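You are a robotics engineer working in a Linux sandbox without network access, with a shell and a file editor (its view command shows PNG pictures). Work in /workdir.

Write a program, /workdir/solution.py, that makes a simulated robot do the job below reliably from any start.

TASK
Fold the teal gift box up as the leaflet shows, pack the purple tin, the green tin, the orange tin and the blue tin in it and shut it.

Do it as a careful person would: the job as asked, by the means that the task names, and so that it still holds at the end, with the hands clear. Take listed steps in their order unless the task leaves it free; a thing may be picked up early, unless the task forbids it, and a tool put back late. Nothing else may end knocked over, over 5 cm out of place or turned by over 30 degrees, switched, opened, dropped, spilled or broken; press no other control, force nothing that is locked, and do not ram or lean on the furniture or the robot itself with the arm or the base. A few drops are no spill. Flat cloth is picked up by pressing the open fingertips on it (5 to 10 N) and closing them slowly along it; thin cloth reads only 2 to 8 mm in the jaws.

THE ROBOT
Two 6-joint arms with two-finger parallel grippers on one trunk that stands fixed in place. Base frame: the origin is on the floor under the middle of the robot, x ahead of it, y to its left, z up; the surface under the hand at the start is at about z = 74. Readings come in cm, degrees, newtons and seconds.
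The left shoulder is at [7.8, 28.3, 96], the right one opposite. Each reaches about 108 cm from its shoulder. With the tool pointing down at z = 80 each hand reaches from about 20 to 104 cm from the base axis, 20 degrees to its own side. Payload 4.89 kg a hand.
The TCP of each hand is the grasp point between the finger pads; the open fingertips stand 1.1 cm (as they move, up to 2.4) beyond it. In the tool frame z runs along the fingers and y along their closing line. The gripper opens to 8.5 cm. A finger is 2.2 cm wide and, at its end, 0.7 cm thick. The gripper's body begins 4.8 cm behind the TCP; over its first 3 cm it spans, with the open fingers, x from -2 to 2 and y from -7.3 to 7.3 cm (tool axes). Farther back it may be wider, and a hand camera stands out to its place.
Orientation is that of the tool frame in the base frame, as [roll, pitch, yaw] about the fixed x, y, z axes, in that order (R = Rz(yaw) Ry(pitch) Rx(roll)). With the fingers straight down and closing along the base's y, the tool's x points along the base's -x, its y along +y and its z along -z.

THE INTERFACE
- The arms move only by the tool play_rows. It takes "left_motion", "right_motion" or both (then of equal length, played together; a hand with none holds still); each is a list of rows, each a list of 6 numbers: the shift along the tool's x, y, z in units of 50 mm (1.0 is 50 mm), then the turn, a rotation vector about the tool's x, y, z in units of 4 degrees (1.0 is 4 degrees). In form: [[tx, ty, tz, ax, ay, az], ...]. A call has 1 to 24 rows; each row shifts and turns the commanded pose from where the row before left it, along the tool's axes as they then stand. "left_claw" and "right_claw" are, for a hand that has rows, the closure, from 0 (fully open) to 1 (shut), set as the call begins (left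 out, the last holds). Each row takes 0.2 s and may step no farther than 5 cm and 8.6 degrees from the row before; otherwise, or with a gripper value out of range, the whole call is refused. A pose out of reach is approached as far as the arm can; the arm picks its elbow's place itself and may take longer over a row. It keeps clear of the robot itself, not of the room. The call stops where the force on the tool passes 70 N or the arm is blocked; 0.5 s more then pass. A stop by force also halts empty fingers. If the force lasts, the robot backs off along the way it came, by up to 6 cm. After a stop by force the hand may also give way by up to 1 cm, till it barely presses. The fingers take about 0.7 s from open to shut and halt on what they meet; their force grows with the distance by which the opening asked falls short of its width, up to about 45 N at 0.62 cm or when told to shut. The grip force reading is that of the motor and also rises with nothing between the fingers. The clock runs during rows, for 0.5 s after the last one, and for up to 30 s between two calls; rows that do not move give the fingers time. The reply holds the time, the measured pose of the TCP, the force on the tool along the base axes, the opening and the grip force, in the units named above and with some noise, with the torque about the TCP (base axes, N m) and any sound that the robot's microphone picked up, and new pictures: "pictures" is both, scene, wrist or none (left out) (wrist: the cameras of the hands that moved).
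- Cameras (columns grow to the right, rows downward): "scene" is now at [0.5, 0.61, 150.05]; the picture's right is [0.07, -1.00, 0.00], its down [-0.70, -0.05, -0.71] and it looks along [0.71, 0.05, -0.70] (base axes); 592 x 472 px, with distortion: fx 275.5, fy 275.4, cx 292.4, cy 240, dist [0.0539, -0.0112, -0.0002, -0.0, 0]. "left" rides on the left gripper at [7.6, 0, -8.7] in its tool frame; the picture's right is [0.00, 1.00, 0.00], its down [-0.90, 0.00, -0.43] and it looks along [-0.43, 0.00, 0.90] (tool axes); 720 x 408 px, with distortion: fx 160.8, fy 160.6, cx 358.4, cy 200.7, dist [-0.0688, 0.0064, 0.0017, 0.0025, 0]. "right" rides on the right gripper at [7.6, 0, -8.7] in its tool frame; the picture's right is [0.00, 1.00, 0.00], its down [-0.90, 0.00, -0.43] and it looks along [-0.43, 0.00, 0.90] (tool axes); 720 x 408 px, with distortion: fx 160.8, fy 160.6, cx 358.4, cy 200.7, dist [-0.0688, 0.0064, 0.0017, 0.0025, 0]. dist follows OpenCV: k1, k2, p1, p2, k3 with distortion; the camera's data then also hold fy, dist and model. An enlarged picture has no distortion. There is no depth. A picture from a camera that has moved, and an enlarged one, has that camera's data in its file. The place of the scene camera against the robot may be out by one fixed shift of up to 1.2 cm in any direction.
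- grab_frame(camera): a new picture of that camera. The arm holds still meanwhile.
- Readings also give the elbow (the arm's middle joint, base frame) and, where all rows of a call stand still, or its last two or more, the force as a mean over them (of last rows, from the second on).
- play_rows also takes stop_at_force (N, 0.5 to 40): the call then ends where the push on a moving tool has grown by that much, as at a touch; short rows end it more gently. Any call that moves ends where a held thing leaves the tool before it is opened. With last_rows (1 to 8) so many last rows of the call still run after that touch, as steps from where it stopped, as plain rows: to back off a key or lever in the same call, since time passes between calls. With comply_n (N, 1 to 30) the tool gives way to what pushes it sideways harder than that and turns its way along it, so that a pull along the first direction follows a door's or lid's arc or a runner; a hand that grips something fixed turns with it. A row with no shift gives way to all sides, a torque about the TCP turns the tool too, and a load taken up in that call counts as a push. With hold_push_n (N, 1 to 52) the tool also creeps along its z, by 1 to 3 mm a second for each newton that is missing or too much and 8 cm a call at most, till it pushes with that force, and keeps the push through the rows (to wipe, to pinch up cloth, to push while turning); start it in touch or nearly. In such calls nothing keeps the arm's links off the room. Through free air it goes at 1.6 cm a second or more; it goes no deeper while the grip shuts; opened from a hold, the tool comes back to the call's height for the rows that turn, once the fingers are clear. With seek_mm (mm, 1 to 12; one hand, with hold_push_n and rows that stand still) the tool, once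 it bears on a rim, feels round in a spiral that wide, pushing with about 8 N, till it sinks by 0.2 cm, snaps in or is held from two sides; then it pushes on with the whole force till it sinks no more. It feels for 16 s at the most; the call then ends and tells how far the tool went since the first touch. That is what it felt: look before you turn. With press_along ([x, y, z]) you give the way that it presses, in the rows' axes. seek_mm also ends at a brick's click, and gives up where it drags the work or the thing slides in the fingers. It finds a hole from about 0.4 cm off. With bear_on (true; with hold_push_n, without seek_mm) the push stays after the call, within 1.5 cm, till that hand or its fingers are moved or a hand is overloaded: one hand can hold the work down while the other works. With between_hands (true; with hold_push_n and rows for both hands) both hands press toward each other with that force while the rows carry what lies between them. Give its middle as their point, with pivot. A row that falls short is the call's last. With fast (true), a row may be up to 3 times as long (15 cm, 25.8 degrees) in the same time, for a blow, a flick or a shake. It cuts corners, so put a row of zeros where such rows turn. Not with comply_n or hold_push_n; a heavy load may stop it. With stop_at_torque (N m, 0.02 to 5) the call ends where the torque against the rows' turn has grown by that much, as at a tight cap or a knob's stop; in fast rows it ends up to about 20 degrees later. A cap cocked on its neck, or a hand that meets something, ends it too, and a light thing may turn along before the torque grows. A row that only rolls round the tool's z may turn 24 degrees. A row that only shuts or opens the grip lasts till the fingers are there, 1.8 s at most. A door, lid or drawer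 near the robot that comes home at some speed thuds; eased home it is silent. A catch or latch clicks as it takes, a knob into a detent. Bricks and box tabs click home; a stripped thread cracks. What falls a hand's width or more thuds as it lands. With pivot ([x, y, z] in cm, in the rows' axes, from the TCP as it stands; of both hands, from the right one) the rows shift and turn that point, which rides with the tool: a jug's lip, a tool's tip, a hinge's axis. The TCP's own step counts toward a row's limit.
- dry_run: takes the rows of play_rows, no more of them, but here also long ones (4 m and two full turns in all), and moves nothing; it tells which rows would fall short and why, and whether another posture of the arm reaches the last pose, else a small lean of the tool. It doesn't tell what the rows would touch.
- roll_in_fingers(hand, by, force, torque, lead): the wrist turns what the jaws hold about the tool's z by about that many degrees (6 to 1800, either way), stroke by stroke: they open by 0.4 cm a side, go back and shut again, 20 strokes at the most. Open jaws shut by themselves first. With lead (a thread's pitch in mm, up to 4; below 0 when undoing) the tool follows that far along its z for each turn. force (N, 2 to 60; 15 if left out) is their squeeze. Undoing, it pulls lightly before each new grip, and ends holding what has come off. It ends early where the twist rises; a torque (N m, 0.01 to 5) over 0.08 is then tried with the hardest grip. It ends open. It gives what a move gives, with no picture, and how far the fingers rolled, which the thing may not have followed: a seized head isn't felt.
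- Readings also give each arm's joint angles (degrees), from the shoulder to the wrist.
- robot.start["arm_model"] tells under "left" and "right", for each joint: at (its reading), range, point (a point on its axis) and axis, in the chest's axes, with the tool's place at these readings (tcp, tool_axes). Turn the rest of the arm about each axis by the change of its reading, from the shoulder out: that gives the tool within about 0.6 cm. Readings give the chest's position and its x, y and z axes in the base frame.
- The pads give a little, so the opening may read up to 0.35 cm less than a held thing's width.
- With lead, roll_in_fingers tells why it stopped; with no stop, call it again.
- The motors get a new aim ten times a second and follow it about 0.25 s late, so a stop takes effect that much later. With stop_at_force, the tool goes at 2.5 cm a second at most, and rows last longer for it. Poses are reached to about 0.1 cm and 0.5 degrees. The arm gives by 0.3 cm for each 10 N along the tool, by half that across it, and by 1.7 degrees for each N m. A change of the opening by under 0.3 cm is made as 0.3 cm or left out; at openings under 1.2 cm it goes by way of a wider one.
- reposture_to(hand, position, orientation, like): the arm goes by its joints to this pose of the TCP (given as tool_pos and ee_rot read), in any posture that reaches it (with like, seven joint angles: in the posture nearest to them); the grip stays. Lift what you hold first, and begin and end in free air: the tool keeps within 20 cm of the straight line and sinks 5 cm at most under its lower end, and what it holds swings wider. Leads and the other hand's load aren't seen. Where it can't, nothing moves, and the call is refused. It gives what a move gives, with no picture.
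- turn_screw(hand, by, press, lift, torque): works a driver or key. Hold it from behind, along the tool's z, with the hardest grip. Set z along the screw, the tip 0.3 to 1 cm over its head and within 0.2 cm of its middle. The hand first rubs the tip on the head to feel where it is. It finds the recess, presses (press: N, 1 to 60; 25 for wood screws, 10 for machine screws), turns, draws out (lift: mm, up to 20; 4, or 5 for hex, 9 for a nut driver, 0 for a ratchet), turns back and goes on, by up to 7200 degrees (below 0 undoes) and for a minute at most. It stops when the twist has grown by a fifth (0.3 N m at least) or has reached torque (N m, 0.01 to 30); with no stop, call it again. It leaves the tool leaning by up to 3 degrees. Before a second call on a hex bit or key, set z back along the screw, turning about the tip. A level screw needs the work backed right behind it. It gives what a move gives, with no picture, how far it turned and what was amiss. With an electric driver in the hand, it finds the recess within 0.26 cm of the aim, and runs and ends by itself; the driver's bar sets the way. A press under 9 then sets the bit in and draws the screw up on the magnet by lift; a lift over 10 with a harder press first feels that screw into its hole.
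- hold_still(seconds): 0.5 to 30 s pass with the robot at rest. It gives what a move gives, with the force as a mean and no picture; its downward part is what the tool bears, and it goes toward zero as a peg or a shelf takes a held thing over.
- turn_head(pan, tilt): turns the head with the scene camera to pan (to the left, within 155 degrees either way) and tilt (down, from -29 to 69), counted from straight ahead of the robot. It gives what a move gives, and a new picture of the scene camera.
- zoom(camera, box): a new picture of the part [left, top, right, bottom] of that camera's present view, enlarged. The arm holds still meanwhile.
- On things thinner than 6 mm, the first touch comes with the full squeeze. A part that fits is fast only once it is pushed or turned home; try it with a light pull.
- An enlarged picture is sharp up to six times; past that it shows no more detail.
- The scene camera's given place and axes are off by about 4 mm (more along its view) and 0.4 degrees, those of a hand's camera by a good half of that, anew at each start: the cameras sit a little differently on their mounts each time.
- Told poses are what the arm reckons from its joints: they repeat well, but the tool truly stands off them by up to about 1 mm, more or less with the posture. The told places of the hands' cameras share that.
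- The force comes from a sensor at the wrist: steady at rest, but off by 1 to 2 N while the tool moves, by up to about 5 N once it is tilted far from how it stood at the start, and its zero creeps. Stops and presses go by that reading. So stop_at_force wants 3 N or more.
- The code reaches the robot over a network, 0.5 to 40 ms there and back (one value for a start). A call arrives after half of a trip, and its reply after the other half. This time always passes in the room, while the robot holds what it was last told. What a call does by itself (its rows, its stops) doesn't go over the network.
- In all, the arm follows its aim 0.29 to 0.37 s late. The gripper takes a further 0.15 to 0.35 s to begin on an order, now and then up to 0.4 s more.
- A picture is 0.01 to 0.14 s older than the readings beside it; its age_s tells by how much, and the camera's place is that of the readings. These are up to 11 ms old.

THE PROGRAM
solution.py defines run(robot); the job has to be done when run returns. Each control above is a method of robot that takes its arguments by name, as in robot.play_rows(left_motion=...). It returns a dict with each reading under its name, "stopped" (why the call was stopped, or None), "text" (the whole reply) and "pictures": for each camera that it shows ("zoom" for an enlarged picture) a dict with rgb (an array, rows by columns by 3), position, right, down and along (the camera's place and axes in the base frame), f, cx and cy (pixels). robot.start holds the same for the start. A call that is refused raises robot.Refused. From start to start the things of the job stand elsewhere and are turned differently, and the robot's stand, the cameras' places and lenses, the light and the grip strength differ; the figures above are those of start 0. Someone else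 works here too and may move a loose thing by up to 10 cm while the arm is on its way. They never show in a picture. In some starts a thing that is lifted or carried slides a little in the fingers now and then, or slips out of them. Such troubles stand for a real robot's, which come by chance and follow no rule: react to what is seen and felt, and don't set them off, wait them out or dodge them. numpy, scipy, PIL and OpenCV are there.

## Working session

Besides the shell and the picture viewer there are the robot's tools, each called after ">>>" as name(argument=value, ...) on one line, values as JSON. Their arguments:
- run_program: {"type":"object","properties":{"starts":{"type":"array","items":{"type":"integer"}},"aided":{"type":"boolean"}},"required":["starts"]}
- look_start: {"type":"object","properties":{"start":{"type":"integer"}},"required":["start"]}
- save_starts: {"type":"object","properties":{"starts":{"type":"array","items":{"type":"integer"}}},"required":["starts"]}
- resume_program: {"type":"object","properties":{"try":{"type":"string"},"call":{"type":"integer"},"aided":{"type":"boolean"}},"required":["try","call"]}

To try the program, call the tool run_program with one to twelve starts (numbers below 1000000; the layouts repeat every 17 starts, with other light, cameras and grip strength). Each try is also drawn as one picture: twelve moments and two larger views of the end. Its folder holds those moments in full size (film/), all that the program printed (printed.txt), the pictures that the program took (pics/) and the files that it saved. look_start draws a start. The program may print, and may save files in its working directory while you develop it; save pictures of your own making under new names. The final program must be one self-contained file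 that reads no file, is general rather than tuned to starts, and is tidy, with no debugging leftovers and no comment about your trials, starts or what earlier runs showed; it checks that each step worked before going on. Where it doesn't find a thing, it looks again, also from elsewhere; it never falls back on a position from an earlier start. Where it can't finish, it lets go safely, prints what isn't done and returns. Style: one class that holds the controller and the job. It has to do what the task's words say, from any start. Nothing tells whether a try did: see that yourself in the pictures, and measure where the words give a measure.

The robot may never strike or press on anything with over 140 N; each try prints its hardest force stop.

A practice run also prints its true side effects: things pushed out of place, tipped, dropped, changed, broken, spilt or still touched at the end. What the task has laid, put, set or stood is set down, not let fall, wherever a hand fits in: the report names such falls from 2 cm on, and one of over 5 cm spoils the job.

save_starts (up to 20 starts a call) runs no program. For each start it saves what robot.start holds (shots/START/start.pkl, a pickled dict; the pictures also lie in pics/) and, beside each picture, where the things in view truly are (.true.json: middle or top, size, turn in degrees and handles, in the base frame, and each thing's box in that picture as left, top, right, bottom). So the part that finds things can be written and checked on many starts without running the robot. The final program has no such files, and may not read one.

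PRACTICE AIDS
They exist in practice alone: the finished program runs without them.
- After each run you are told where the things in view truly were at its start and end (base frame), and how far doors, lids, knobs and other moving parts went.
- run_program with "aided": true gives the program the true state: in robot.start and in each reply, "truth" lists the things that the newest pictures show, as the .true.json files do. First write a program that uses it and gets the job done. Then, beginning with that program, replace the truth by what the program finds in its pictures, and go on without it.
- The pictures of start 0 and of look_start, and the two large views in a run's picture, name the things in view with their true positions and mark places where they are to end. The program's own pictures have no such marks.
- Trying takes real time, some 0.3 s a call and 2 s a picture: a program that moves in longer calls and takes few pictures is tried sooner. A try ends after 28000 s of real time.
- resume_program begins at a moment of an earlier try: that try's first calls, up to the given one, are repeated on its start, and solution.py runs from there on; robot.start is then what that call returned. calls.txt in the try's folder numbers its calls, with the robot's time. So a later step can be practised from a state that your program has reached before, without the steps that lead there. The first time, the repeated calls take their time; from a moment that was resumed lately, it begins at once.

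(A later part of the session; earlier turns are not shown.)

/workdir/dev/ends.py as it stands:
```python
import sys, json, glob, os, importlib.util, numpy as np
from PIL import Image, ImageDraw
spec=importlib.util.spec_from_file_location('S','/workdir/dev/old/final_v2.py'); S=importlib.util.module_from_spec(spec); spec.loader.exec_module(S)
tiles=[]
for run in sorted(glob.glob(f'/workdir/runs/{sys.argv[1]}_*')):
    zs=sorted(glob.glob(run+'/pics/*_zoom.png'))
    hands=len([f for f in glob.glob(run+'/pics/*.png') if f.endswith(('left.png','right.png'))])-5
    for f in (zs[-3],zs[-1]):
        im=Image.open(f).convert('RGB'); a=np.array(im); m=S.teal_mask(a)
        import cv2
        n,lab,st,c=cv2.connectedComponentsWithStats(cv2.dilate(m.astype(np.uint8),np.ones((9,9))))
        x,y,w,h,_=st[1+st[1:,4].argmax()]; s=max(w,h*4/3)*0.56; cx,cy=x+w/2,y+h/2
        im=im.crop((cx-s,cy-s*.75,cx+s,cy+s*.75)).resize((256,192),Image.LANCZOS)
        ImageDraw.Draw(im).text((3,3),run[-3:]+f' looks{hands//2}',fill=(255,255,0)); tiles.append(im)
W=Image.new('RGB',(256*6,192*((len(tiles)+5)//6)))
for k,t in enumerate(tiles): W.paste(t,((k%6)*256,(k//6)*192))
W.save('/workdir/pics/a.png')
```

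View /workdir/pics/a.png

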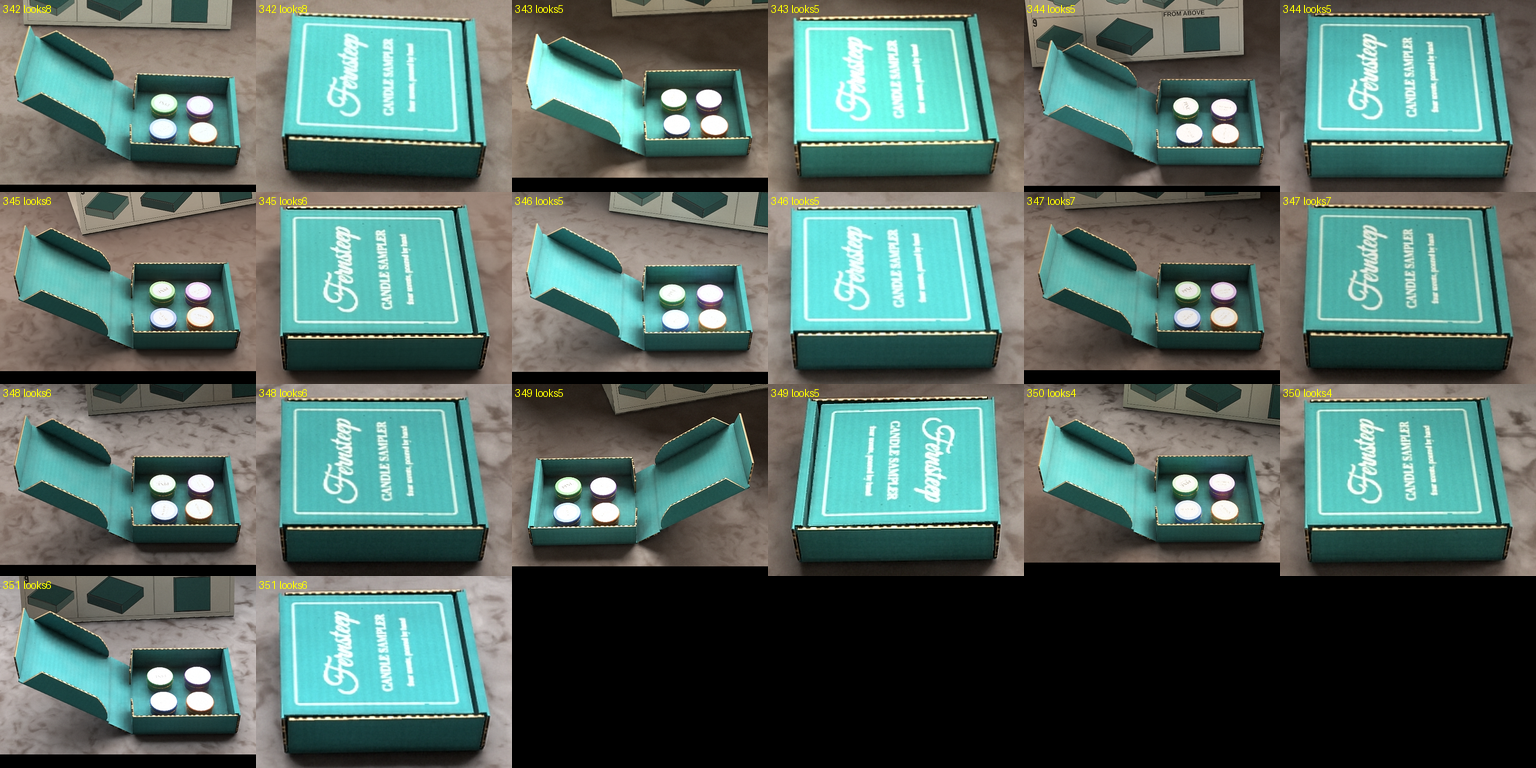

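>>> run_program(starts=[337,352,353,354,355,356,357,358,359,360,361], aided=false)

```text
start 337: the program ran to its end; ended at 668 s after 299 calls; force stops 0; side effects: none; picture: runs/138_start337/film.png
truly, at the start (base frame, cm): teal gift box middle [75.7, 4.3, 74.1], turned 177.0 degrees; purple tin middle [92.6, -24.8, 75.1], turned -34.0 degrees; teal gift box inside top [75.7, 4.1, 74.3], turned 177.0 degrees; green tin middle [82.5, 43.5, 75.1], turned -1.0 degrees; orange tin middle [67.3, -34.9, 75.1], turned 80.0 degrees; blue tin middle [69.4, 31.8, 75.1], turned -151.0 degrees; teal gift box right front ear middle [66.0, 15.8, 74.1], turned to -0.0 degrees (shut 90.0, open 0.0); teal gift box inner wall middle [76.5, 20.1, 74.1], turned to 0.0 degrees (shut 90.0, open 0.0); teal gift box wall top middle [76.4, 17.6, 74.1], turned to -0.0 degrees (shut 90.0, open 0.0); teal gift box right lid wing middle [65.4, -16.6, 74.1], turned to 0.0 degrees (shut 90.0, open 0.0); teal gift box front wall middle [76.2, 15.1, 74.1], turned to -0.0 degrees (shut 90.0, open 0.0); teal gift box right back ear middle [64.9, -6.0, 74.1], turned to 0.0 degrees (shut 90.0, open 0.0); teal gift box right side middle [65.4, 4.8, 74.1], turned to 0.0 degrees (shut 90.0, open 0.0); teal gift box lid middle [74.7, -16.8, 74.1], turned to 0.0 degrees (shut 90.0, open 0.0); teal gift box back wall middle [75.2, -6.5, 74.1], turned to -0.0 degrees (shut 90.0, open 0.0); teal gift box lid flap middle [74.3, -26.6, 74.1], turned to 0.0 degrees (shut 90.0, open 0.0)
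truly, at the end (base frame, cm): teal gift box middle [71.5, 7.1, 74.1], turned 180.0 degrees; purple tin middle [74.7, 3.9, 75.4], turned -94.0 degrees; teal gift box inside top [71.5, 6.9, 74.3], turned 180.0 degrees; green tin middle [74.7, 10.4, 75.4], turned 42.0 degrees; orange tin middle [68.5, 3.9, 75.4], turned 119.0 degrees; blue tin middle [68.2, 10.1, 75.4], turned 172.0 degrees
truly, parts that move: teal gift box right front ear turns from 90 (shut) to 0 (open) degrees: -0 at the start, -20.5 to 161.5 on the way, 89.5 at the end; teal gift box inner wall turns from 90 (shut) to 0 (open) degrees: 0 at the start, 0 to 108 on the way, 88.8 at the end; teal gift box wall top turns from 90 (shut) to 0 (open) degrees: -0 at the start, -0 to 97.7 on the way, 90.3 at the end; teal gift box right lid wing turns from 90 (shut) to 0 (open) degrees: 0 at the start, 0 to 161 on the way, 94.5 at the end; teal gift box front wall turns from 90 (shut) to 0 (open) degrees: -0 at the start, -0.2 to 92.9 on the way, 89.3 at the end; teal gift box right back ear turns from 90 (shut) to 0 (open) degrees: 0 at the start, -20.5 to 149.4 on the way, 89.3 at the end; teal gift box right side turns from 90 (shut) to 0 (open) degrees: 0 at the start, 0 to 143.3 on the way, 89.3 at the end; teal gift box lid turns from 90 (shut) to 0 (open) degrees: 0 at the start, -0.5 to 93.2 on the way, 93.2 at the end
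The box is folded, packed and shut.

start 352: the program ran to its end; ended at 769 s after 375 calls; force stops 0; side effects: none; picture: runs/138_start352/film.png
truly, at the start (base frame, cm): teal gift box middle [76.9, -22.6, 74.1], turned -2.0 degrees; purple tin middle [64.6, -40.5, 75.1], turned 178.0 degrees; teal gift box inside top [76.9, -22.4, 74.3], turned -2.0 degrees; green tin middle [85.1, 28.3, 75.1], turned -171.0 degrees; orange tin middle [88.0, -47.3, 75.1], turned 124.0 degrees; blue tin middle [68.3, 15.5, 75.1], turned -41.0 degrees; teal gift box left front ear middle [66.3, -33.3, 74.1], turned to -0.0 degrees (shut 90.0, open 0.0); teal gift box inner wall middle [76.5, -38.3, 74.1], turned to 0.0 degrees (shut 90.0, open 0.0); teal gift box wall top middle [76.5, -35.9, 74.1], turned to -0.0 degrees (shut 90.0, open 0.0); teal gift box left lid wing middle [68.2, -0.9, 74.1], turned to 0.0 degrees (shut 90.0, open 0.0); teal gift box front wall middle [76.6, -33.4, 74.1], turned to -0.0 degrees (shut 90.0, open 0.0); teal gift box left side middle [66.6, -22.3, 74.1], turned to 0.0 degrees (shut 90.0, open 0.0); teal gift box lid flap middle [77.9, 8.4, 74.1], turned to 0.0 degrees (shut 90.0, open 0.0); teal gift box lid middle [77.6, -1.5, 74.1], turned to 0.0 degrees (shut 90.0, open 0.0); teal gift box left back ear middle [67.0, -11.5, 74.1], turned to 0.0 degrees (shut 90.0, open 0.0); teal gift box right front ear middle [86.9, -33.9, 74.1], turned to -0.0 degrees (shut 90.0, open 0.0)
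truly, at the end (base frame, cm): teal gift box middle [76.9, -7.3, 74.1], turned -3.0 degrees; purple tin middle [80.0, -10.5, 75.4], turned 130.0 degrees; orange tin middle [73.6, -10.1, 75.4], turned 149.0 degrees; blue tin middle [73.7, -3.7, 75.4], turned -129.0 degrees
truly, parts that move: teal gift box left front ear turns from 90 (shut) to 0 (open) degrees: -0 at the start, -12.7 to 160.8 on the way, 89.5 at the end; teal gift box inner wall turns from 90 (shut) to 0 (open) degrees: 0 at the start, 0 to 108.9 on the way, 92 at the end; teal gift box wall top turns from 90 (shut) to 0 (open) degrees: -0 at the start, -0 to 91.1 on the way, 87 at the end; teal gift box left lid wing turns from 90 (shut) to 0 (open) degrees: 0 at the start, 0 to 157.9 on the way, 92.4 at the end; teal gift box front wall turns from 90 (shut) to 0 (open) degrees: -0 at the start, -0.2 to 94.9 on the way, 89.3 at the end; teal gift box left side turns from 90 (shut) to 0 (open) degrees: 0 at the start, 0 to 140.5 on the way, 89.3 at the end; teal gift box lid flap turns from 90 (shut) to 0 (open) degrees: 0 at the start, 0 to 96.4 on the way, 85.7 at the end; teal gift box lid turns from 90 (shut) to 0 (open) degrees: 0 at the start, -0.5 to 93.8 on the way, 93.8 at the end
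The box is folded, packed and shut.

start 353: the program ran to its end; ended at 739 s after 342 calls; force stops 0; side effects: none; picture: runs/138_start353/film.png
truly, at the start (base frame, cm): teal gift box middle [75.9, 4.2, 74.1], turned -13.0 degrees; purple tin middle [68.2, -19.3, 75.1], turned 40.0 degrees; teal gift box inside top [76.0, 4.4, 74.3], turned -13.0 degrees; green tin middle [84.0, 48.2, 75.1], turned 36.0 degrees; orange tin middle [76.5, -24.8, 75.1], turned 121.0 degrees; blue tin middle [71.9, 40.9, 75.1], turned -109.0 degrees; teal gift box left front ear middle [63.4, -4.2, 74.1], turned to -0.0 degrees (shut 90.0, open 0.0); teal gift box left lid wing middle [71.6, 27.2, 74.1], turned to 0.0 degrees (shut 90.0, open 0.0); teal gift box left back ear middle [68.3, 17.0, 74.1], turned to 0.0 degrees (shut 90.0, open 0.0); teal gift box inner wall middle [72.4, -11.1, 74.1], turned to 0.0 degrees (shut 90.0, open 0.0); teal gift box wall top middle [72.9, -8.8, 74.1], turned to 0.0 degrees (shut 90.0, open 0.0); teal gift box front wall middle [73.5, -6.3, 74.1], turned to -0.0 degrees (shut 90.0, open 0.0); teal gift box left side middle [65.9, 6.5, 74.1], turned to 0.0 degrees (shut 90.0, open 0.0); teal gift box lid middle [80.6, 24.8, 74.1], turned to 0.0 degrees (shut 90.0, open 0.0); teal gift box back wall middle [78.3, 14.8, 74.1], turned to -0.0 degrees (shut 90.0, open 0.0); teal gift box lid flap middle [82.8, 34.4, 74.1], turned to 0.0 degrees (shut 90.0, open 0.0)
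truly, at the end (base frame, cm): teal gift box middle [71.5, -7.0, 74.1], turned 1.0 degrees; orange tin middle [68.1, -10.3, 75.4], turned 153.0 degrees; blue tin middle [68.2, -3.8, 75.4], turned -151.0 degrees
truly, parts that move: teal gift box left front ear turns from 90 (shut) to 0 (open) degrees: -0 at the start, -14.3 to 161.4 on the way, 89.5 at the end; teal gift box left lid wing turns from 90 (shut) to 0 (open) degrees: 0 at the start, 0 to 159.9 on the way, 93.7 at the end; teal gift box left back ear turns from 90 (shut) to 0 (open) degrees: 0 at the start, -14.3 to 151.3 on the way, 89.3 at the end; teal gift box inner wall turns from 90 (shut) to 0 (open) degrees: 0 at the start, 0 to 109.2 on the way, 89.5 at the end; teal gift box wall top turns from 90 (shut) to 0 (open) degrees: 0 at the start, 0 to 97.8 on the way, 89.6 at the end; teal gift box front wall turns from 90 (shut) to 0 (open) degrees: -0 at the start, -0.2 to 94 on the way, 89.3 at the end; teal gift box left side turns from 90 (shut) to 0 (open) degrees: 0 at the start, 0 to 141.2 on the way, 89.2 at the end; teal gift box lid turns from 90 (shut) to 0 (open) degrees: 0 at the start, -0.5 to 93.4 on the way, 93.4 at the end
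The box is folded, packed and shut.

start 354: the program ran to its end; ended at 679 s after 301 calls; force stops 0; side effects: none; picture: runs/138_start354/film.png
truly, at the start (base frame, cm): teal gift box middle [75.7, 4.3, 74.1], turned 177.0 degrees; purple tin middle [92.6, -24.8, 75.1], turned -34.0 degrees; teal gift box inside top [75.7, 4.1, 74.3], turned 177.0 degrees; green tin middle [82.5, 43.5, 75.1], turned -1.0 degrees; orange tin middle [67.3, -34.9, 75.1], turned 80.0 degrees; blue tin middle [69.4, 31.8, 75.1], turned -151.0 degrees; teal gift box right lid wing middle [65.4, -16.6, 74.1], turned to 0.0 degrees (shut 90.0, open 0.0); teal gift box right back ear middle [64.9, -6.0, 74.1], turned to 0.0 degrees (shut 90.0, open 0.0); teal gift box right front ear middle [66.0, 15.8, 74.1], turned to -0.0 degrees (shut 90.0, open 0.0); teal gift box inner wall middle [76.5, 20.1, 74.1], turned to 0.0 degrees (shut 90.0, open 0.0); teal gift box lid middle [74.7, -16.8, 74.1], turned to 0.0 degrees (shut 90.0, open 0.0); teal gift box wall top middle [76.4, 17.6, 74.1], turned to -0.0 degrees (shut 90.0, open 0.0); teal gift box front wall middle [76.2, 15.1, 74.1], turned to -0.0 degrees (shut 90.0, open 0.0); teal gift box lid flap middle [74.3, -26.6, 74.1], turned to 0.0 degrees (shut 90.0, open 0.0); teal gift box back wall middle [75.2, -6.5, 74.1], turned to -0.0 degrees (shut 90.0, open 0.0); teal gift box right side middle [65.4, 4.8, 74.1], turned to 0.0 degrees (shut 90.0, open 0.0)
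truly, at the end (base frame, cm): teal gift box middle [71.2, 7.1, 74.1], turned -179.0 degrees; purple tin middle [74.6, 3.7, 75.4], turned -89.0 degrees; teal gift box inside top [71.2, 7.0, 74.3], turned -179.0 degrees; green tin middle [74.5, 10.3, 75.4], turned 43.0 degrees; orange tin middle [68.1, 4.0, 75.4], turned 120.0 degrees; blue tin middle [68.2, 10.0, 75.4], turned 173.0 degrees
truly, parts that move: teal gift box right lid wing turns from 90 (shut) to 0 (open) degrees: 0 at the start, 0 to 159 on the way, 93.4 at the end; teal gift box right back ear turns from 90 (shut) to 0 (open) degrees: 0 at the start, -17.2 to 149.2 on the way, 89.3 at the end; teal gift box right front ear turns from 90 (shut) to 0 (open) degrees: -0 at the start, -17.2 to 158.8 on the way, 89.5 at the end; teal gift box inner wall turns from 90 (shut) to 0 (open) degrees: 0 at the start, 0 to 108.6 on the way, 88.7 at the end; teal gift box lid turns from 90 (shut) to 0 (open) degrees: 0 at the start, -0.7 to 93.2 on the way, 93.2 at the end; teal gift box wall top turns from 90 (shut) to 0 (open) degrees: -0 at the start, -0 to 97.8 on the way, 90.4 at the end; teal gift box front wall turns from 90 (shut) to 0 (open) degrees: -0 at the start, -0.2 to 93 on the way, 89.3 at the end; teal gift box lid flap turns from 90 (shut) to 0 (open) degrees: 0 at the start, 0 to 95.6 on the way, 86.3 at the end
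The box is folded, packed and shut.

start 355: the program ran to its end; ended at 743 s after 354 calls; force stops 0; side effects: none; picture: runs/138_start355/film.png
truly, at the start (base frame, cm): teal gift box middle [71.6, -4.7, 74.1], turned 37.0 degrees; purple tin middle [64.9, -29.1, 75.1], turned 61.0 degrees; teal gift box inside top [71.5, -4.6, 74.3], turned 37.0 degrees; green tin middle [91.0, 31.1, 75.1], turned 63.0 degrees; orange tin middle [85.3, -32.2, 75.1], turned -41.0 degrees; blue tin middle [74.9, 23.5, 75.1], turned 157.0 degrees; teal gift box lid flap middle [53.1, 20.1, 74.1], turned to 0.0 degrees (shut 90.0, open 0.0); teal gift box lid middle [59.0, 12.2, 74.1], turned to -0.0 degrees (shut 90.0, open 0.0); teal gift box left lid wing middle [51.3, 6.9, 74.1], turned to 0.0 degrees (shut 90.0, open 0.0); teal gift box right lid wing middle [66.3, 18.0, 74.1], turned to 0.0 degrees (shut 90.0, open 0.0); teal gift box back wall middle [65.1, 4.0, 74.1], turned to -0.0 degrees (shut 90.0, open 0.0); teal gift box left side middle [63.3, -10.9, 74.1], turned to 0.0 degrees (shut 90.0, open 0.0); teal gift box left back ear middle [56.9, -2.2, 74.1], turned to 0.0 degrees (shut 90.0, open 0.0); teal gift box left front ear middle [69.9, -19.7, 74.1], turned to -0.0 degrees (shut 90.0, open 0.0); teal gift box right back ear middle [73.4, 10.1, 74.1], turned to 0.0 degrees (shut 90.0, open 0.0); teal gift box front wall middle [78.1, -13.4, 74.1], turned to -0.0 degrees (shut 90.0, open 0.0)
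truly, at the end (base frame, cm): teal gift box middle [71.6, -7.2, 74.1], turned -1.0 degrees; blue tin middle [68.5, -4.0, 75.4], turned 124.0 degrees
truly, parts that move: teal gift box lid flap turns from 90 (shut) to 0 (open) degrees: 0 at the start, 0 to 96.3 on the way, 86 at the end; teal gift box lid turns from 90 (shut) to 0 (open) degrees: -0 at the start, -0.8 to 93.5 on the way, 93.5 at the end; teal gift box left lid wing turns from 90 (shut) to 0 (open) degrees: 0 at the start, 0 to 159.6 on the way, 93.9 at the end; teal gift box right lid wing turns from 90 (shut) to 0 (open) degrees: 0 at the start, 0 to 161.5 on the way, 95.5 at the end; teal gift box back wall turns from 90 (shut) to 0 (open) degrees: -0 at the start, -0.3 to 87.1 on the way, 87.1 at the end; teal gift box left side turns from 90 (shut) to 0 (open) degrees: 0 at the start, 0 to 141 on the way, 89.2 at the end; teal gift box left back ear turns from 90 (shut) to 0 (open) degrees: 0 at the start, -13.9 to 149.7 on the way, 89.3 at the end; teal gift box left front ear turns from 90 (shut) to 0 (open) degrees: -0 at the start, -13.9 to 161.7 on the way, 89.5 at the end
The box is folded, packed and shut.

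start 356: the program ran to its end; ended at 820 s after 388 calls; force stops 0; side effects: none; picture: runs/138_start356/film.png
truly, at the start (base frame, cm): teal gift box middle [72.5, 7.2, 74.1], turned 86.0 degrees; purple tin middle [65.1, -11.7, 75.1], turned 47.0 degrees; teal gift box inside top [72.4, 7.2, 74.3], turned 86.0 degrees; green tin middle [89.9, 27.4, 75.1], turned 61.0 degrees; orange tin middle [57.3, -17.6, 75.1], turned 119.0 degrees; blue tin middle [104.9, 23.8, 75.1], turned 132.0 degrees; teal gift box right back ear middle [62.6, 18.3, 74.1], turned to 0.0 degrees (shut 90.0, open 0.0); teal gift box right side middle [73.3, 17.5, 74.1], turned to 0.0 degrees (shut 90.0, open 0.0); teal gift box right lid wing middle [51.9, 18.2, 74.1], turned to 0.0 degrees (shut 90.0, open 0.0); teal gift box back wall middle [61.7, 8.0, 74.1], turned to -0.0 degrees (shut 90.0, open 0.0); teal gift box right front ear middle [84.3, 16.6, 74.1], turned to -0.0 degrees (shut 90.0, open 0.0); teal gift box left back ear middle [61.0, -2.2, 74.1], turned to 0.0 degrees (shut 90.0, open 0.0); teal gift box left side middle [71.7, -3.1, 74.1], turned to 0.0 degrees (shut 90.0, open 0.0); teal gift box lid middle [51.5, 8.9, 74.1], turned to -0.0 degrees (shut 90.0, open 0.0); teal gift box left lid wing middle [50.5, -0.5, 74.1], turned to 0.0 degrees (shut 90.0, open 0.0); teal gift box front wall middle [83.3, 6.4, 74.1], turned to -0.0 degrees (shut 90.0, open 0.0)
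truly, at the end (base frame, cm): teal gift box middle [65.4, 7.1, 74.1], turned 135.0 degrees; purple tin middle [65.2, 2.6, 75.4], turned -70.0 degrees; teal gift box inside top [65.3, 7.0, 74.3], turned 135.0 degrees; green tin middle [69.7, 7.1, 75.4], turned 72.0 degrees; orange tin middle [60.5, 7.1, 75.4], turned 94.0 degrees; blue tin middle [65.2, 11.6, 75.4], turned 54.0 degrees
truly, parts that move: teal gift box right back ear turns from 90 (shut) to 0 (open) degrees: 0 at the start, -16.6 to 149.4 on the way, 89.3 at the end; teal gift box right side turns from 90 (shut) to 0 (open) degrees: 0 at the start, 0 to 141.9 on the way, 89.4 at the end; teal gift box right lid wing turns from 90 (shut) to 0 (open) degrees: 0 at the start, 0 to 159.3 on the way, 93.9 at the end; teal gift box back wall turns from 90 (shut) to 0 (open) degrees: -0 at the start, -0.2 to 87.1 on the way, 87.1 at the end; teal gift box right front ear turns from 90 (shut) to 0 (open) degrees: -0 at the start, -16.6 to 161.5 on the way, 89.5 at the end; teal gift box left back ear turns from 90 (shut) to 0 (open) degrees: 0 at the start, -19.5 to 148.2 on the way, 85.1 at the end; teal gift box left side turns from 90 (shut) to 0 (open) degrees: 0 at the start, 0 to 143 on the way, 89.3 at the end; teal gift box lid turns from 90 (shut) to 0 (open) degrees: -0 at the start, -3.3 to 93.8 on the way, 93.8 at the end
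The box is folded, packed and shut.

start 357: the program ran to its end; ended at 774 s after 376 calls; force stops 0; side effects: none; picture: runs/138_start357/film.png
truly, at the start (base frame, cm): teal gift box middle [76.9, 8.8, 74.1], turned 9.0 degrees; purple tin middle [80.6, -19.3, 75.1], turned -122.0 degrees; teal gift box inside top [76.9, 9.0, 74.3], turned 9.0 degrees; green tin middle [62.9, 47.6, 75.1], turned 110.0 degrees; orange tin middle [84.1, -33.5, 75.1], turned 47.0 degrees; blue tin middle [95.4, 26.5, 75.1], turned 107.0 degrees; teal gift box lid middle [73.5, 29.7, 74.1], turned to 0.0 degrees (shut 90.0, open 0.0); teal gift box lid flap middle [71.9, 39.4, 74.1], turned to 0.0 degrees (shut 90.0, open 0.0); teal gift box left lid wing middle [64.2, 28.5, 74.1], turned to 0.0 degrees (shut 90.0, open 0.0); teal gift box right lid wing middle [82.7, 31.5, 74.1], turned to 0.0 degrees (shut 90.0, open 0.0); teal gift box back wall middle [75.1, 19.5, 74.1], turned to -0.0 degrees (shut 90.0, open 0.0); teal gift box left back ear middle [65.0, 17.8, 74.1], turned to 0.0 degrees (shut 90.0, open 0.0); teal gift box right back ear middle [85.3, 21.1, 74.1], turned to 0.0 degrees (shut 90.0, open 0.0); teal gift box left front ear middle [68.5, -3.7, 74.1], turned to -0.0 degrees (shut 90.0, open 0.0); teal gift box inner wall middle [79.4, -6.7, 74.1], turned to 0.0 degrees (shut 90.0, open 0.0); teal gift box wall top middle [79.0, -4.3, 74.1], turned to 0.0 degrees (shut 90.0, open 0.0)
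truly, at the end (base frame, cm): teal gift box middle [71.6, -7.0, 74.1], turned 1.0 degrees; purple tin middle [74.7, -9.7, 75.4], turned 125.0 degrees; green tin middle [74.6, -3.4, 75.4], turned 145.0 degrees; orange tin middle [68.4, -10.1, 75.4], turned 87.0 degrees; blue tin middle [68.3, -3.6, 75.4], turned 74.0 degrees
truly, parts that move: teal gift box lid turns from 90 (shut) to 0 (open) degrees: 0 at the start, -0.8 to 93.1 on the way, 93.1 at the end; teal gift box lid flap turns from 90 (shut) to 0 (open) degrees: 0 at the start, 0 to 96.6 on the way, 86.3 at the end; teal gift box left lid wing turns from 90 (shut) to 0 (open) degrees: 0 at the start, 0 to 159 on the way, 93.6 at the end; teal gift box right lid wing turns from 90 (shut) to 0 (open) degrees: 0 at the start, 0 to 161.6 on the way, 95.6 at the end; teal gift box back wall turns from 90 (shut) to 0 (open) degrees: -0 at the start, -0.3 to 87.1 on the way, 87.1 at the end; teal gift box left back ear turns from 90 (shut) to 0 (open) degrees: 0 at the start, -17.6 to 148.3 on the way, 89.3 at the end; teal gift box right back ear turns from 90 (shut) to 0 (open) degrees: 0 at the start, -21.7 to 146.8 on the way, 84.1 at the end; teal gift box left front ear turns from 90 (shut) to 0 (open) degrees: -0 at the start, -17.6 to 162.5 on the way, 89.5 at the end
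The box is folded, packed and shut.

start 358: the program ran to its end; ended at 717 s after 341 calls; force stops 0; side effects: none; picture: runs/138_start358/film.png
truly, at the start (base frame, cm): teal gift box middle [76.1, -11.7, 74.1], turned 32.0 degrees; purple tin middle [70.3, -37.5, 75.1], turned 18.0 degrees; teal gift box inside top [76.0, -11.6, 74.3], turned 32.0 degrees; green tin middle [75.3, 31.8, 75.1], turned 126.0 degrees; orange tin middle [71.9, -46.3, 75.1], turned -160.0 degrees; blue tin middle [79.3, 22.0, 75.1], turned -130.0 degrees; teal gift box lid flap middle [59.6, 14.5, 74.1], turned to 0.0 degrees (shut 90.0, open 0.0); teal gift box lid middle [64.8, 6.2, 74.1], turned to -0.0 degrees (shut 90.0, open 0.0); teal gift box right lid wing middle [72.6, 11.4, 74.1], turned to 0.0 degrees (shut 90.0, open 0.0); teal gift box left lid wing middle [56.8, 1.4, 74.1], turned to 0.0 degrees (shut 90.0, open 0.0); teal gift box back wall middle [70.3, -2.6, 74.1], turned to -0.0 degrees (shut 90.0, open 0.0); teal gift box right back ear middle [79.1, 2.8, 74.1], turned to 0.0 degrees (shut 90.0, open 0.0); teal gift box left back ear middle [61.6, -8.1, 74.1], turned to 0.0 degrees (shut 90.0, open 0.0); teal gift box left front ear middle [73.2, -26.6, 74.1], turned to -0.0 degrees (shut 90.0, open 0.0); teal gift box left side middle [67.3, -17.2, 74.1], turned to 0.0 degrees (shut 90.0, open 0.0); teal gift box right side middle [84.8, -6.2, 74.1], turned to 0.0 degrees (shut 90.0, open 0.0)
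truly, at the end (base frame, cm): teal gift box middle [76.6, -7.0, 74.1], turned -1.0 degrees; purple tin middle [79.8, -10.2, 75.4], turned -17.0 degrees; orange tin middle [73.5, -10.0, 75.4], turned -113.0 degrees; blue tin middle [73.6, -3.8, 75.4], turned -161.0 degrees
truly, parts that move: teal gift box lid flap turns from 90 (shut) to 0 (open) degrees: 0 at the start, 0 to 96.4 on the way, 86 at the end; teal gift box lid turns from 90 (shut) to 0 (open) degrees: -0 at the start, -0.5 to 93.4 on the way, 93.4 at the end; teal gift box right lid wing turns from 90 (shut) to 0 (open) degrees: 0 at the start, 0 to 161.9 on the way, 95.8 at the end; teal gift box left lid wing turns from 90 (shut) to 0 (open) degrees: 0 at the start, 0 to 161.4 on the way, 94.6 at the end; teal gift box back wall turns from 90 (shut) to 0 (open) degrees: -0 at the start, -0.3 to 87.1 on the way, 87.1 at the end; teal gift box right back ear turns from 90 (shut) to 0 (open) degrees: 0 at the start, -17.1 to 147.9 on the way, 84.8 at the end; teal gift box left back ear turns from 90 (shut) to 0 (open) degrees: 0 at the start, -19.8 to 150.4 on the way, 89.3 at the end; teal gift box left front ear turns from 90 (shut) to 0 (open) degrees: -0 at the start, -19.8 to 161.3 on the way, 89.5 at the end
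The box is folded, packed and shut.

start 359: the program ran to its end; ended at 760 s after 354 calls; force stops 0; side effects: none; picture: runs/138_start359/film.png
truly, at the start (base frame, cm): teal gift box middle [74.0, -7.2, 74.1], turned -22.0 degrees; purple tin middle [88.2, -24.9, 75.1], turned -138.0 degrees; teal gift box inside top [74.0, -7.1, 74.3], turned -22.0 degrees; green tin middle [65.0, 29.0, 75.1], turned 8.0 degrees; orange tin middle [77.4, -37.8, 75.1], turned -88.0 degrees; blue tin middle [74.0, 30.8, 75.1], turned 146.0 degrees; teal gift box inner wall middle [68.0, -21.9, 74.1], turned to 0.0 degrees (shut 90.0, open 0.0); teal gift box wall top middle [69.0, -19.6, 74.1], turned to 0.0 degrees (shut 90.0, open 0.0); teal gift box front wall middle [69.9, -17.3, 74.1], turned to -0.0 degrees (shut 90.0, open 0.0); teal gift box left front ear middle [60.3, -13.6, 74.1], turned to -0.0 degrees (shut 90.0, open 0.0); teal gift box right front ear middle [79.4, -21.3, 74.1], turned to -0.0 degrees (shut 90.0, open 0.0); teal gift box left lid wing middle [73.4, 16.1, 74.1], turned to 0.0 degrees (shut 90.0, open 0.0); teal gift box left back ear middle [68.5, 6.6, 74.1], turned to 0.0 degrees (shut 90.0, open 0.0); teal gift box left side middle [64.4, -3.4, 74.1], turned to 0.0 degrees (shut 90.0, open 0.0); teal gift box right side middle [83.5, -11.1, 74.1], turned to 0.0 degrees (shut 90.0, open 0.0); teal gift box lid middle [81.9, 12.3, 74.1], turned to 0.0 degrees (shut 90.0, open 0.0)
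truly, at the end (base frame, cm): teal gift box middle [71.9, -6.9, 74.1], turned -1.0 degrees; purple tin middle [74.9, -10.2, 75.4], turned 165.0 degrees; green tin middle [75.5, -3.5, 75.4], turned 64.0 degrees; orange tin middle [68.6, -9.8, 75.4], turned -48.0 degrees; blue tin middle [69.1, -3.8, 75.4], turned -170.0 degrees
truly, parts that move: teal gift box inner wall turns from 90 (shut) to 0 (open) degrees: 0 at the start, 0 to 108.1 on the way, 88.8 at the end; teal gift box wall top turns from 90 (shut) to 0 (open) degrees: 0 at the start, 0 to 97.7 on the way, 90.3 at the end; teal gift box front wall turns from 90 (shut) to 0 (open) degrees: -0 at the start, -0.2 to 93.8 on the way, 89.3 at the end; teal gift box left front ear turns from 90 (shut) to 0 (open) degrees: -0 at the start, -20 to 161.8 on the way, 89.5 at the end; teal gift box right front ear turns from 90 (shut) to 0 (open) degrees: -0 at the start, -13.4 to 159.8 on the way, 89.5 at the end; teal gift box left lid wing turns from 90 (shut) to 0 (open) degrees: 0 at the start, 0 to 160.4 on the way, 94.3 at the end; teal gift box left back ear turns from 90 (shut) to 0 (open) degrees: 0 at the start, -19.9 to 150.9 on the way, 89.3 at the end; teal gift box left side turns from 90 (shut) to 0 (open) degrees: 0 at the start, 0 to 143.1 on the way, 89.2 at the end
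The box is folded, packed and shut.

start 360: the program ran to its end; ended at 712 s after 336 calls; force stops 0; side effects: none; picture: runs/138_start360/film.png
truly, at the start (base frame, cm): teal gift box middle [71.8, -8.5, 74.1], turned -13.0 degrees; purple tin middle [61.8, -35.0, 75.1], turned 94.0 degrees; teal gift box inside top [71.8, -8.3, 74.3], turned -13.0 degrees; green tin middle [78.5, 32.1, 75.1], turned -63.0 degrees; orange tin middle [86.6, -34.6, 75.1], turned -85.0 degrees; blue tin middle [89.0, 24.0, 75.1], turned -32.0 degrees; teal gift box left lid wing middle [67.7, 14.5, 74.1], turned to 0.0 degrees (shut 90.0, open 0.0); teal gift box lid flap middle [79.0, 21.6, 74.1], turned to 0.0 degrees (shut 90.0, open 0.0); teal gift box lid middle [76.7, 12.1, 74.1], turned to 0.0 degrees (shut 90.0, open 0.0); teal gift box left back ear middle [64.3, 4.4, 74.1], turned to 0.0 degrees (shut 90.0, open 0.0); teal gift box left front ear middle [59.2, -16.8, 74.1], turned to -0.0 degrees (shut 90.0, open 0.0); teal gift box back wall middle [74.3, 2.0, 74.1], turned to -0.0 degrees (shut 90.0, open 0.0); teal gift box inner wall middle [68.1, -23.8, 74.1], turned to 0.0 degrees (shut 90.0, open 0.0); teal gift box wall top middle [68.7, -21.4, 74.1], turned to -0.0 degrees (shut 90.0, open 0.0); teal gift box right lid wing middle [85.9, 10.2, 74.1], turned to 0.0 degrees (shut 90.0, open 0.0); teal gift box front wall middle [69.3, -19.0, 74.1], turned to -0.0 degrees (shut 90.0, open 0.0)
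truly, at the end (base frame, cm): teal gift box middle [71.6, -6.9, 74.1], turned -2.0 degrees; purple tin middle [74.8, -10.3, 75.4], turned 39.0 degrees; teal gift box inside top [71.7, -6.7, 74.3], turned -2.0 degrees; green tin middle [75.4, -3.7, 75.4], turned -13.0 degrees; orange tin middle [68.4, -9.9, 75.4], turned -48.0 degrees; blue tin middle [68.9, -3.8, 75.4], turned -67.0 degrees
truly, parts that move: teal gift box left lid wing turns from 90 (shut) to 0 (open) degrees: 0 at the start, 0 to 158.1 on the way, 92.9 at the end; teal gift box lid flap turns from 90 (shut) to 0 (open) degrees: 0 at the start, 0 to 97.9 on the way, 86.2 at the end; teal gift box lid turns from 90 (shut) to 0 (open) degrees: 0 at the start, -0.7 to 93.2 on the way, 93.2 at the end; teal gift box left back ear turns from 90 (shut) to 0 (open) degrees: 0 at the start, -14.1 to 149.4 on the way, 89.3 at the end; teal gift box left front ear turns from 90 (shut) to 0 (open) degrees: -0 at the start, -14.1 to 159.2 on the way, 89.5 at the end; teal gift box back wall turns from 90 (shut) to 0 (open) degrees: -0 at the start, -0.3 to 87.1 on the way, 87.1 at the end; teal gift box inner wall turns from 90 (shut) to 0 (open) degrees: 0 at the start, 0 to 108.2 on the way, 89.1 at the end; teal gift box wall top turns from 90 (shut) to 0 (open) degrees: -0 at the start, -0 to 97.8 on the way, 90 at the end
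The box is folded, packed and shut.

start 361: the program ran to its end; ended at 690 s after 316 calls; force stops 0; side effects: none; picture: runs/138_start361/film.png
truly, at the start (base frame, cm): teal gift box middle [77.3, -8.7, 74.1], turned -1.0 degrees; purple tin middle [77.5, -34.4, 75.1], turned -49.0 degrees; teal gift box inside top [77.3, -8.6, 74.3], turned -1.0 degrees; green tin middle [66.2, 30.0, 75.1], turned 141.0 degrees; orange tin middle [91.8, -32.5, 75.1], turned -51.0 degrees; blue tin middle [75.7, 42.9, 75.1], turned -109.0 degrees; teal gift box left lid wing middle [68.4, 12.9, 74.1], turned to 0.0 degrees (shut 90.0, open 0.0); teal gift box lid flap middle [78.0, 22.2, 74.1], turned to 0.0 degrees (shut 90.0, open 0.0); teal gift box lid middle [77.8, 12.4, 74.1], turned to 0.0 degrees (shut 90.0, open 0.0); teal gift box left front ear middle [66.8, -19.5, 74.1], turned to -0.0 degrees (shut 90.0, open 0.0); teal gift box left back ear middle [67.2, 2.2, 74.1], turned to 0.0 degrees (shut 90.0, open 0.0); teal gift box left side middle [67.0, -8.5, 74.1], turned to 0.0 degrees (shut 90.0, open 0.0); teal gift box back wall middle [77.5, 2.1, 74.1], turned to -0.0 degrees (shut 90.0, open 0.0); teal gift box right lid wing middle [87.1, 12.5, 74.1], turned to 0.0 degrees (shut 90.0, open 0.0); teal gift box wall top middle [77.0, -22.1, 74.1], turned to 0.0 degrees (shut 90.0, open 0.0); teal gift box front wall middle [77.1, -19.6, 74.1], turned to -0.0 degrees (shut 90.0, open 0.0)
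truly, at the end (base frame, cm): teal gift box middle [71.6, -6.9, 74.1], turned -1.0 degrees; orange tin middle [68.2, -10.0, 75.4], turned -13.0 degrees; blue tin middle [68.3, -3.5, 75.4], turned -156.0 degrees
truly, parts that move: teal gift box left lid wing turns from 90 (shut) to 0 (open) degrees: 0 at the start, 0 to 158.2 on the way, 92.9 at the end; teal gift box lid flap turns from 90 (shut) to 0 (open) degrees: 0 at the start, 0 to 96 on the way, 85.8 at the end; teal gift box lid turns from 90 (shut) to 0 (open) degrees: 0 at the start, -0.5 to 93.6 on the way, 93.6 at the end; teal gift box left front ear turns from 90 (shut) to 0 (open) degrees: -0 at the start, -20.4 to 159.8 on the way, 89.5 at the end; teal gift box left back ear turns from 90 (shut) to 0 (open) degrees: 0 at the start, -20.4 to 150.4 on the way, 89.3 at the end; teal gift box left side turns from 90 (shut) to 0 (open) degrees: 0 at the start, 0 to 143.2 on the way, 89.3 at the end; teal gift box back wall turns from 90 (shut) to 0 (open) degrees: -0 at the start, -0.3 to 87.1 on the way, 87.1 at the end; teal gift box right lid wing turns from 90 (shut) to 0 (open) degrees: 0 at the start, 0 to 162.3 on the way, 96 at the end
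The box is folded, packed and shut.
```

```bash
cd /workdir; python3 dev/ends.py 138; cmp solution.py dev/old/final_v4.py && echo same; ls runs/138_start352 | head; head -5 runs/138_start352/calls.txt | cut -c1-400; for r in runs/137_* runs/138_*; do echo $r $(cat $r/printed.txt | tr '\n' '|'); done
```

```text
same
calls.txt
film
film.png
pics
printed.txt
solution.py
1 3.5 s play_rows
2 4.5 s turn_head
3 5.0 s zoom
4 9.5 s play_rows
5 12.7 s play_rows
runs/137_start342 The box is folded, packed and shut.|
runs/137_start343 The box is folded, packed and shut.|
runs/137_start344 The box is folded, packed and shut.|
runs/137_start345 The box is folded, packed and shut.|
runs/137_start346 The box is folded, packed and shut.|
runs/137_start347 The box is folded, packed and shut.|
runs/137_start348 The box is folded, packed and shut.|
runs/137_start349 The box is folded, packed and shut.|
runs/137_start350 The box is folded, packed and shut.|
runs/137_start351 The box is folded, packed and shut.|
runs/138_start337 The box is folded, packed and shut.|
runs/138_start352 The box is folded, packed and shut.|
runs/138_start353 The box is folded, packed and shut.|
runs/138_start354 The box is folded, packed and shut.|
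runs/138_start355 The box is folded, packed and shut.|
runs/138_start356 The box is folded, packed and shut.|
runs/138_start357 The box is folded, packed and shut.|
runs/138_start358 The box is folded, packed and shut.|
runs/138_start359 The box is folded, packed and shut.|
runs/138_start360 The box is folded, packed and shut.|
runs/138_start361 The box is folded, packed and shut.|
```

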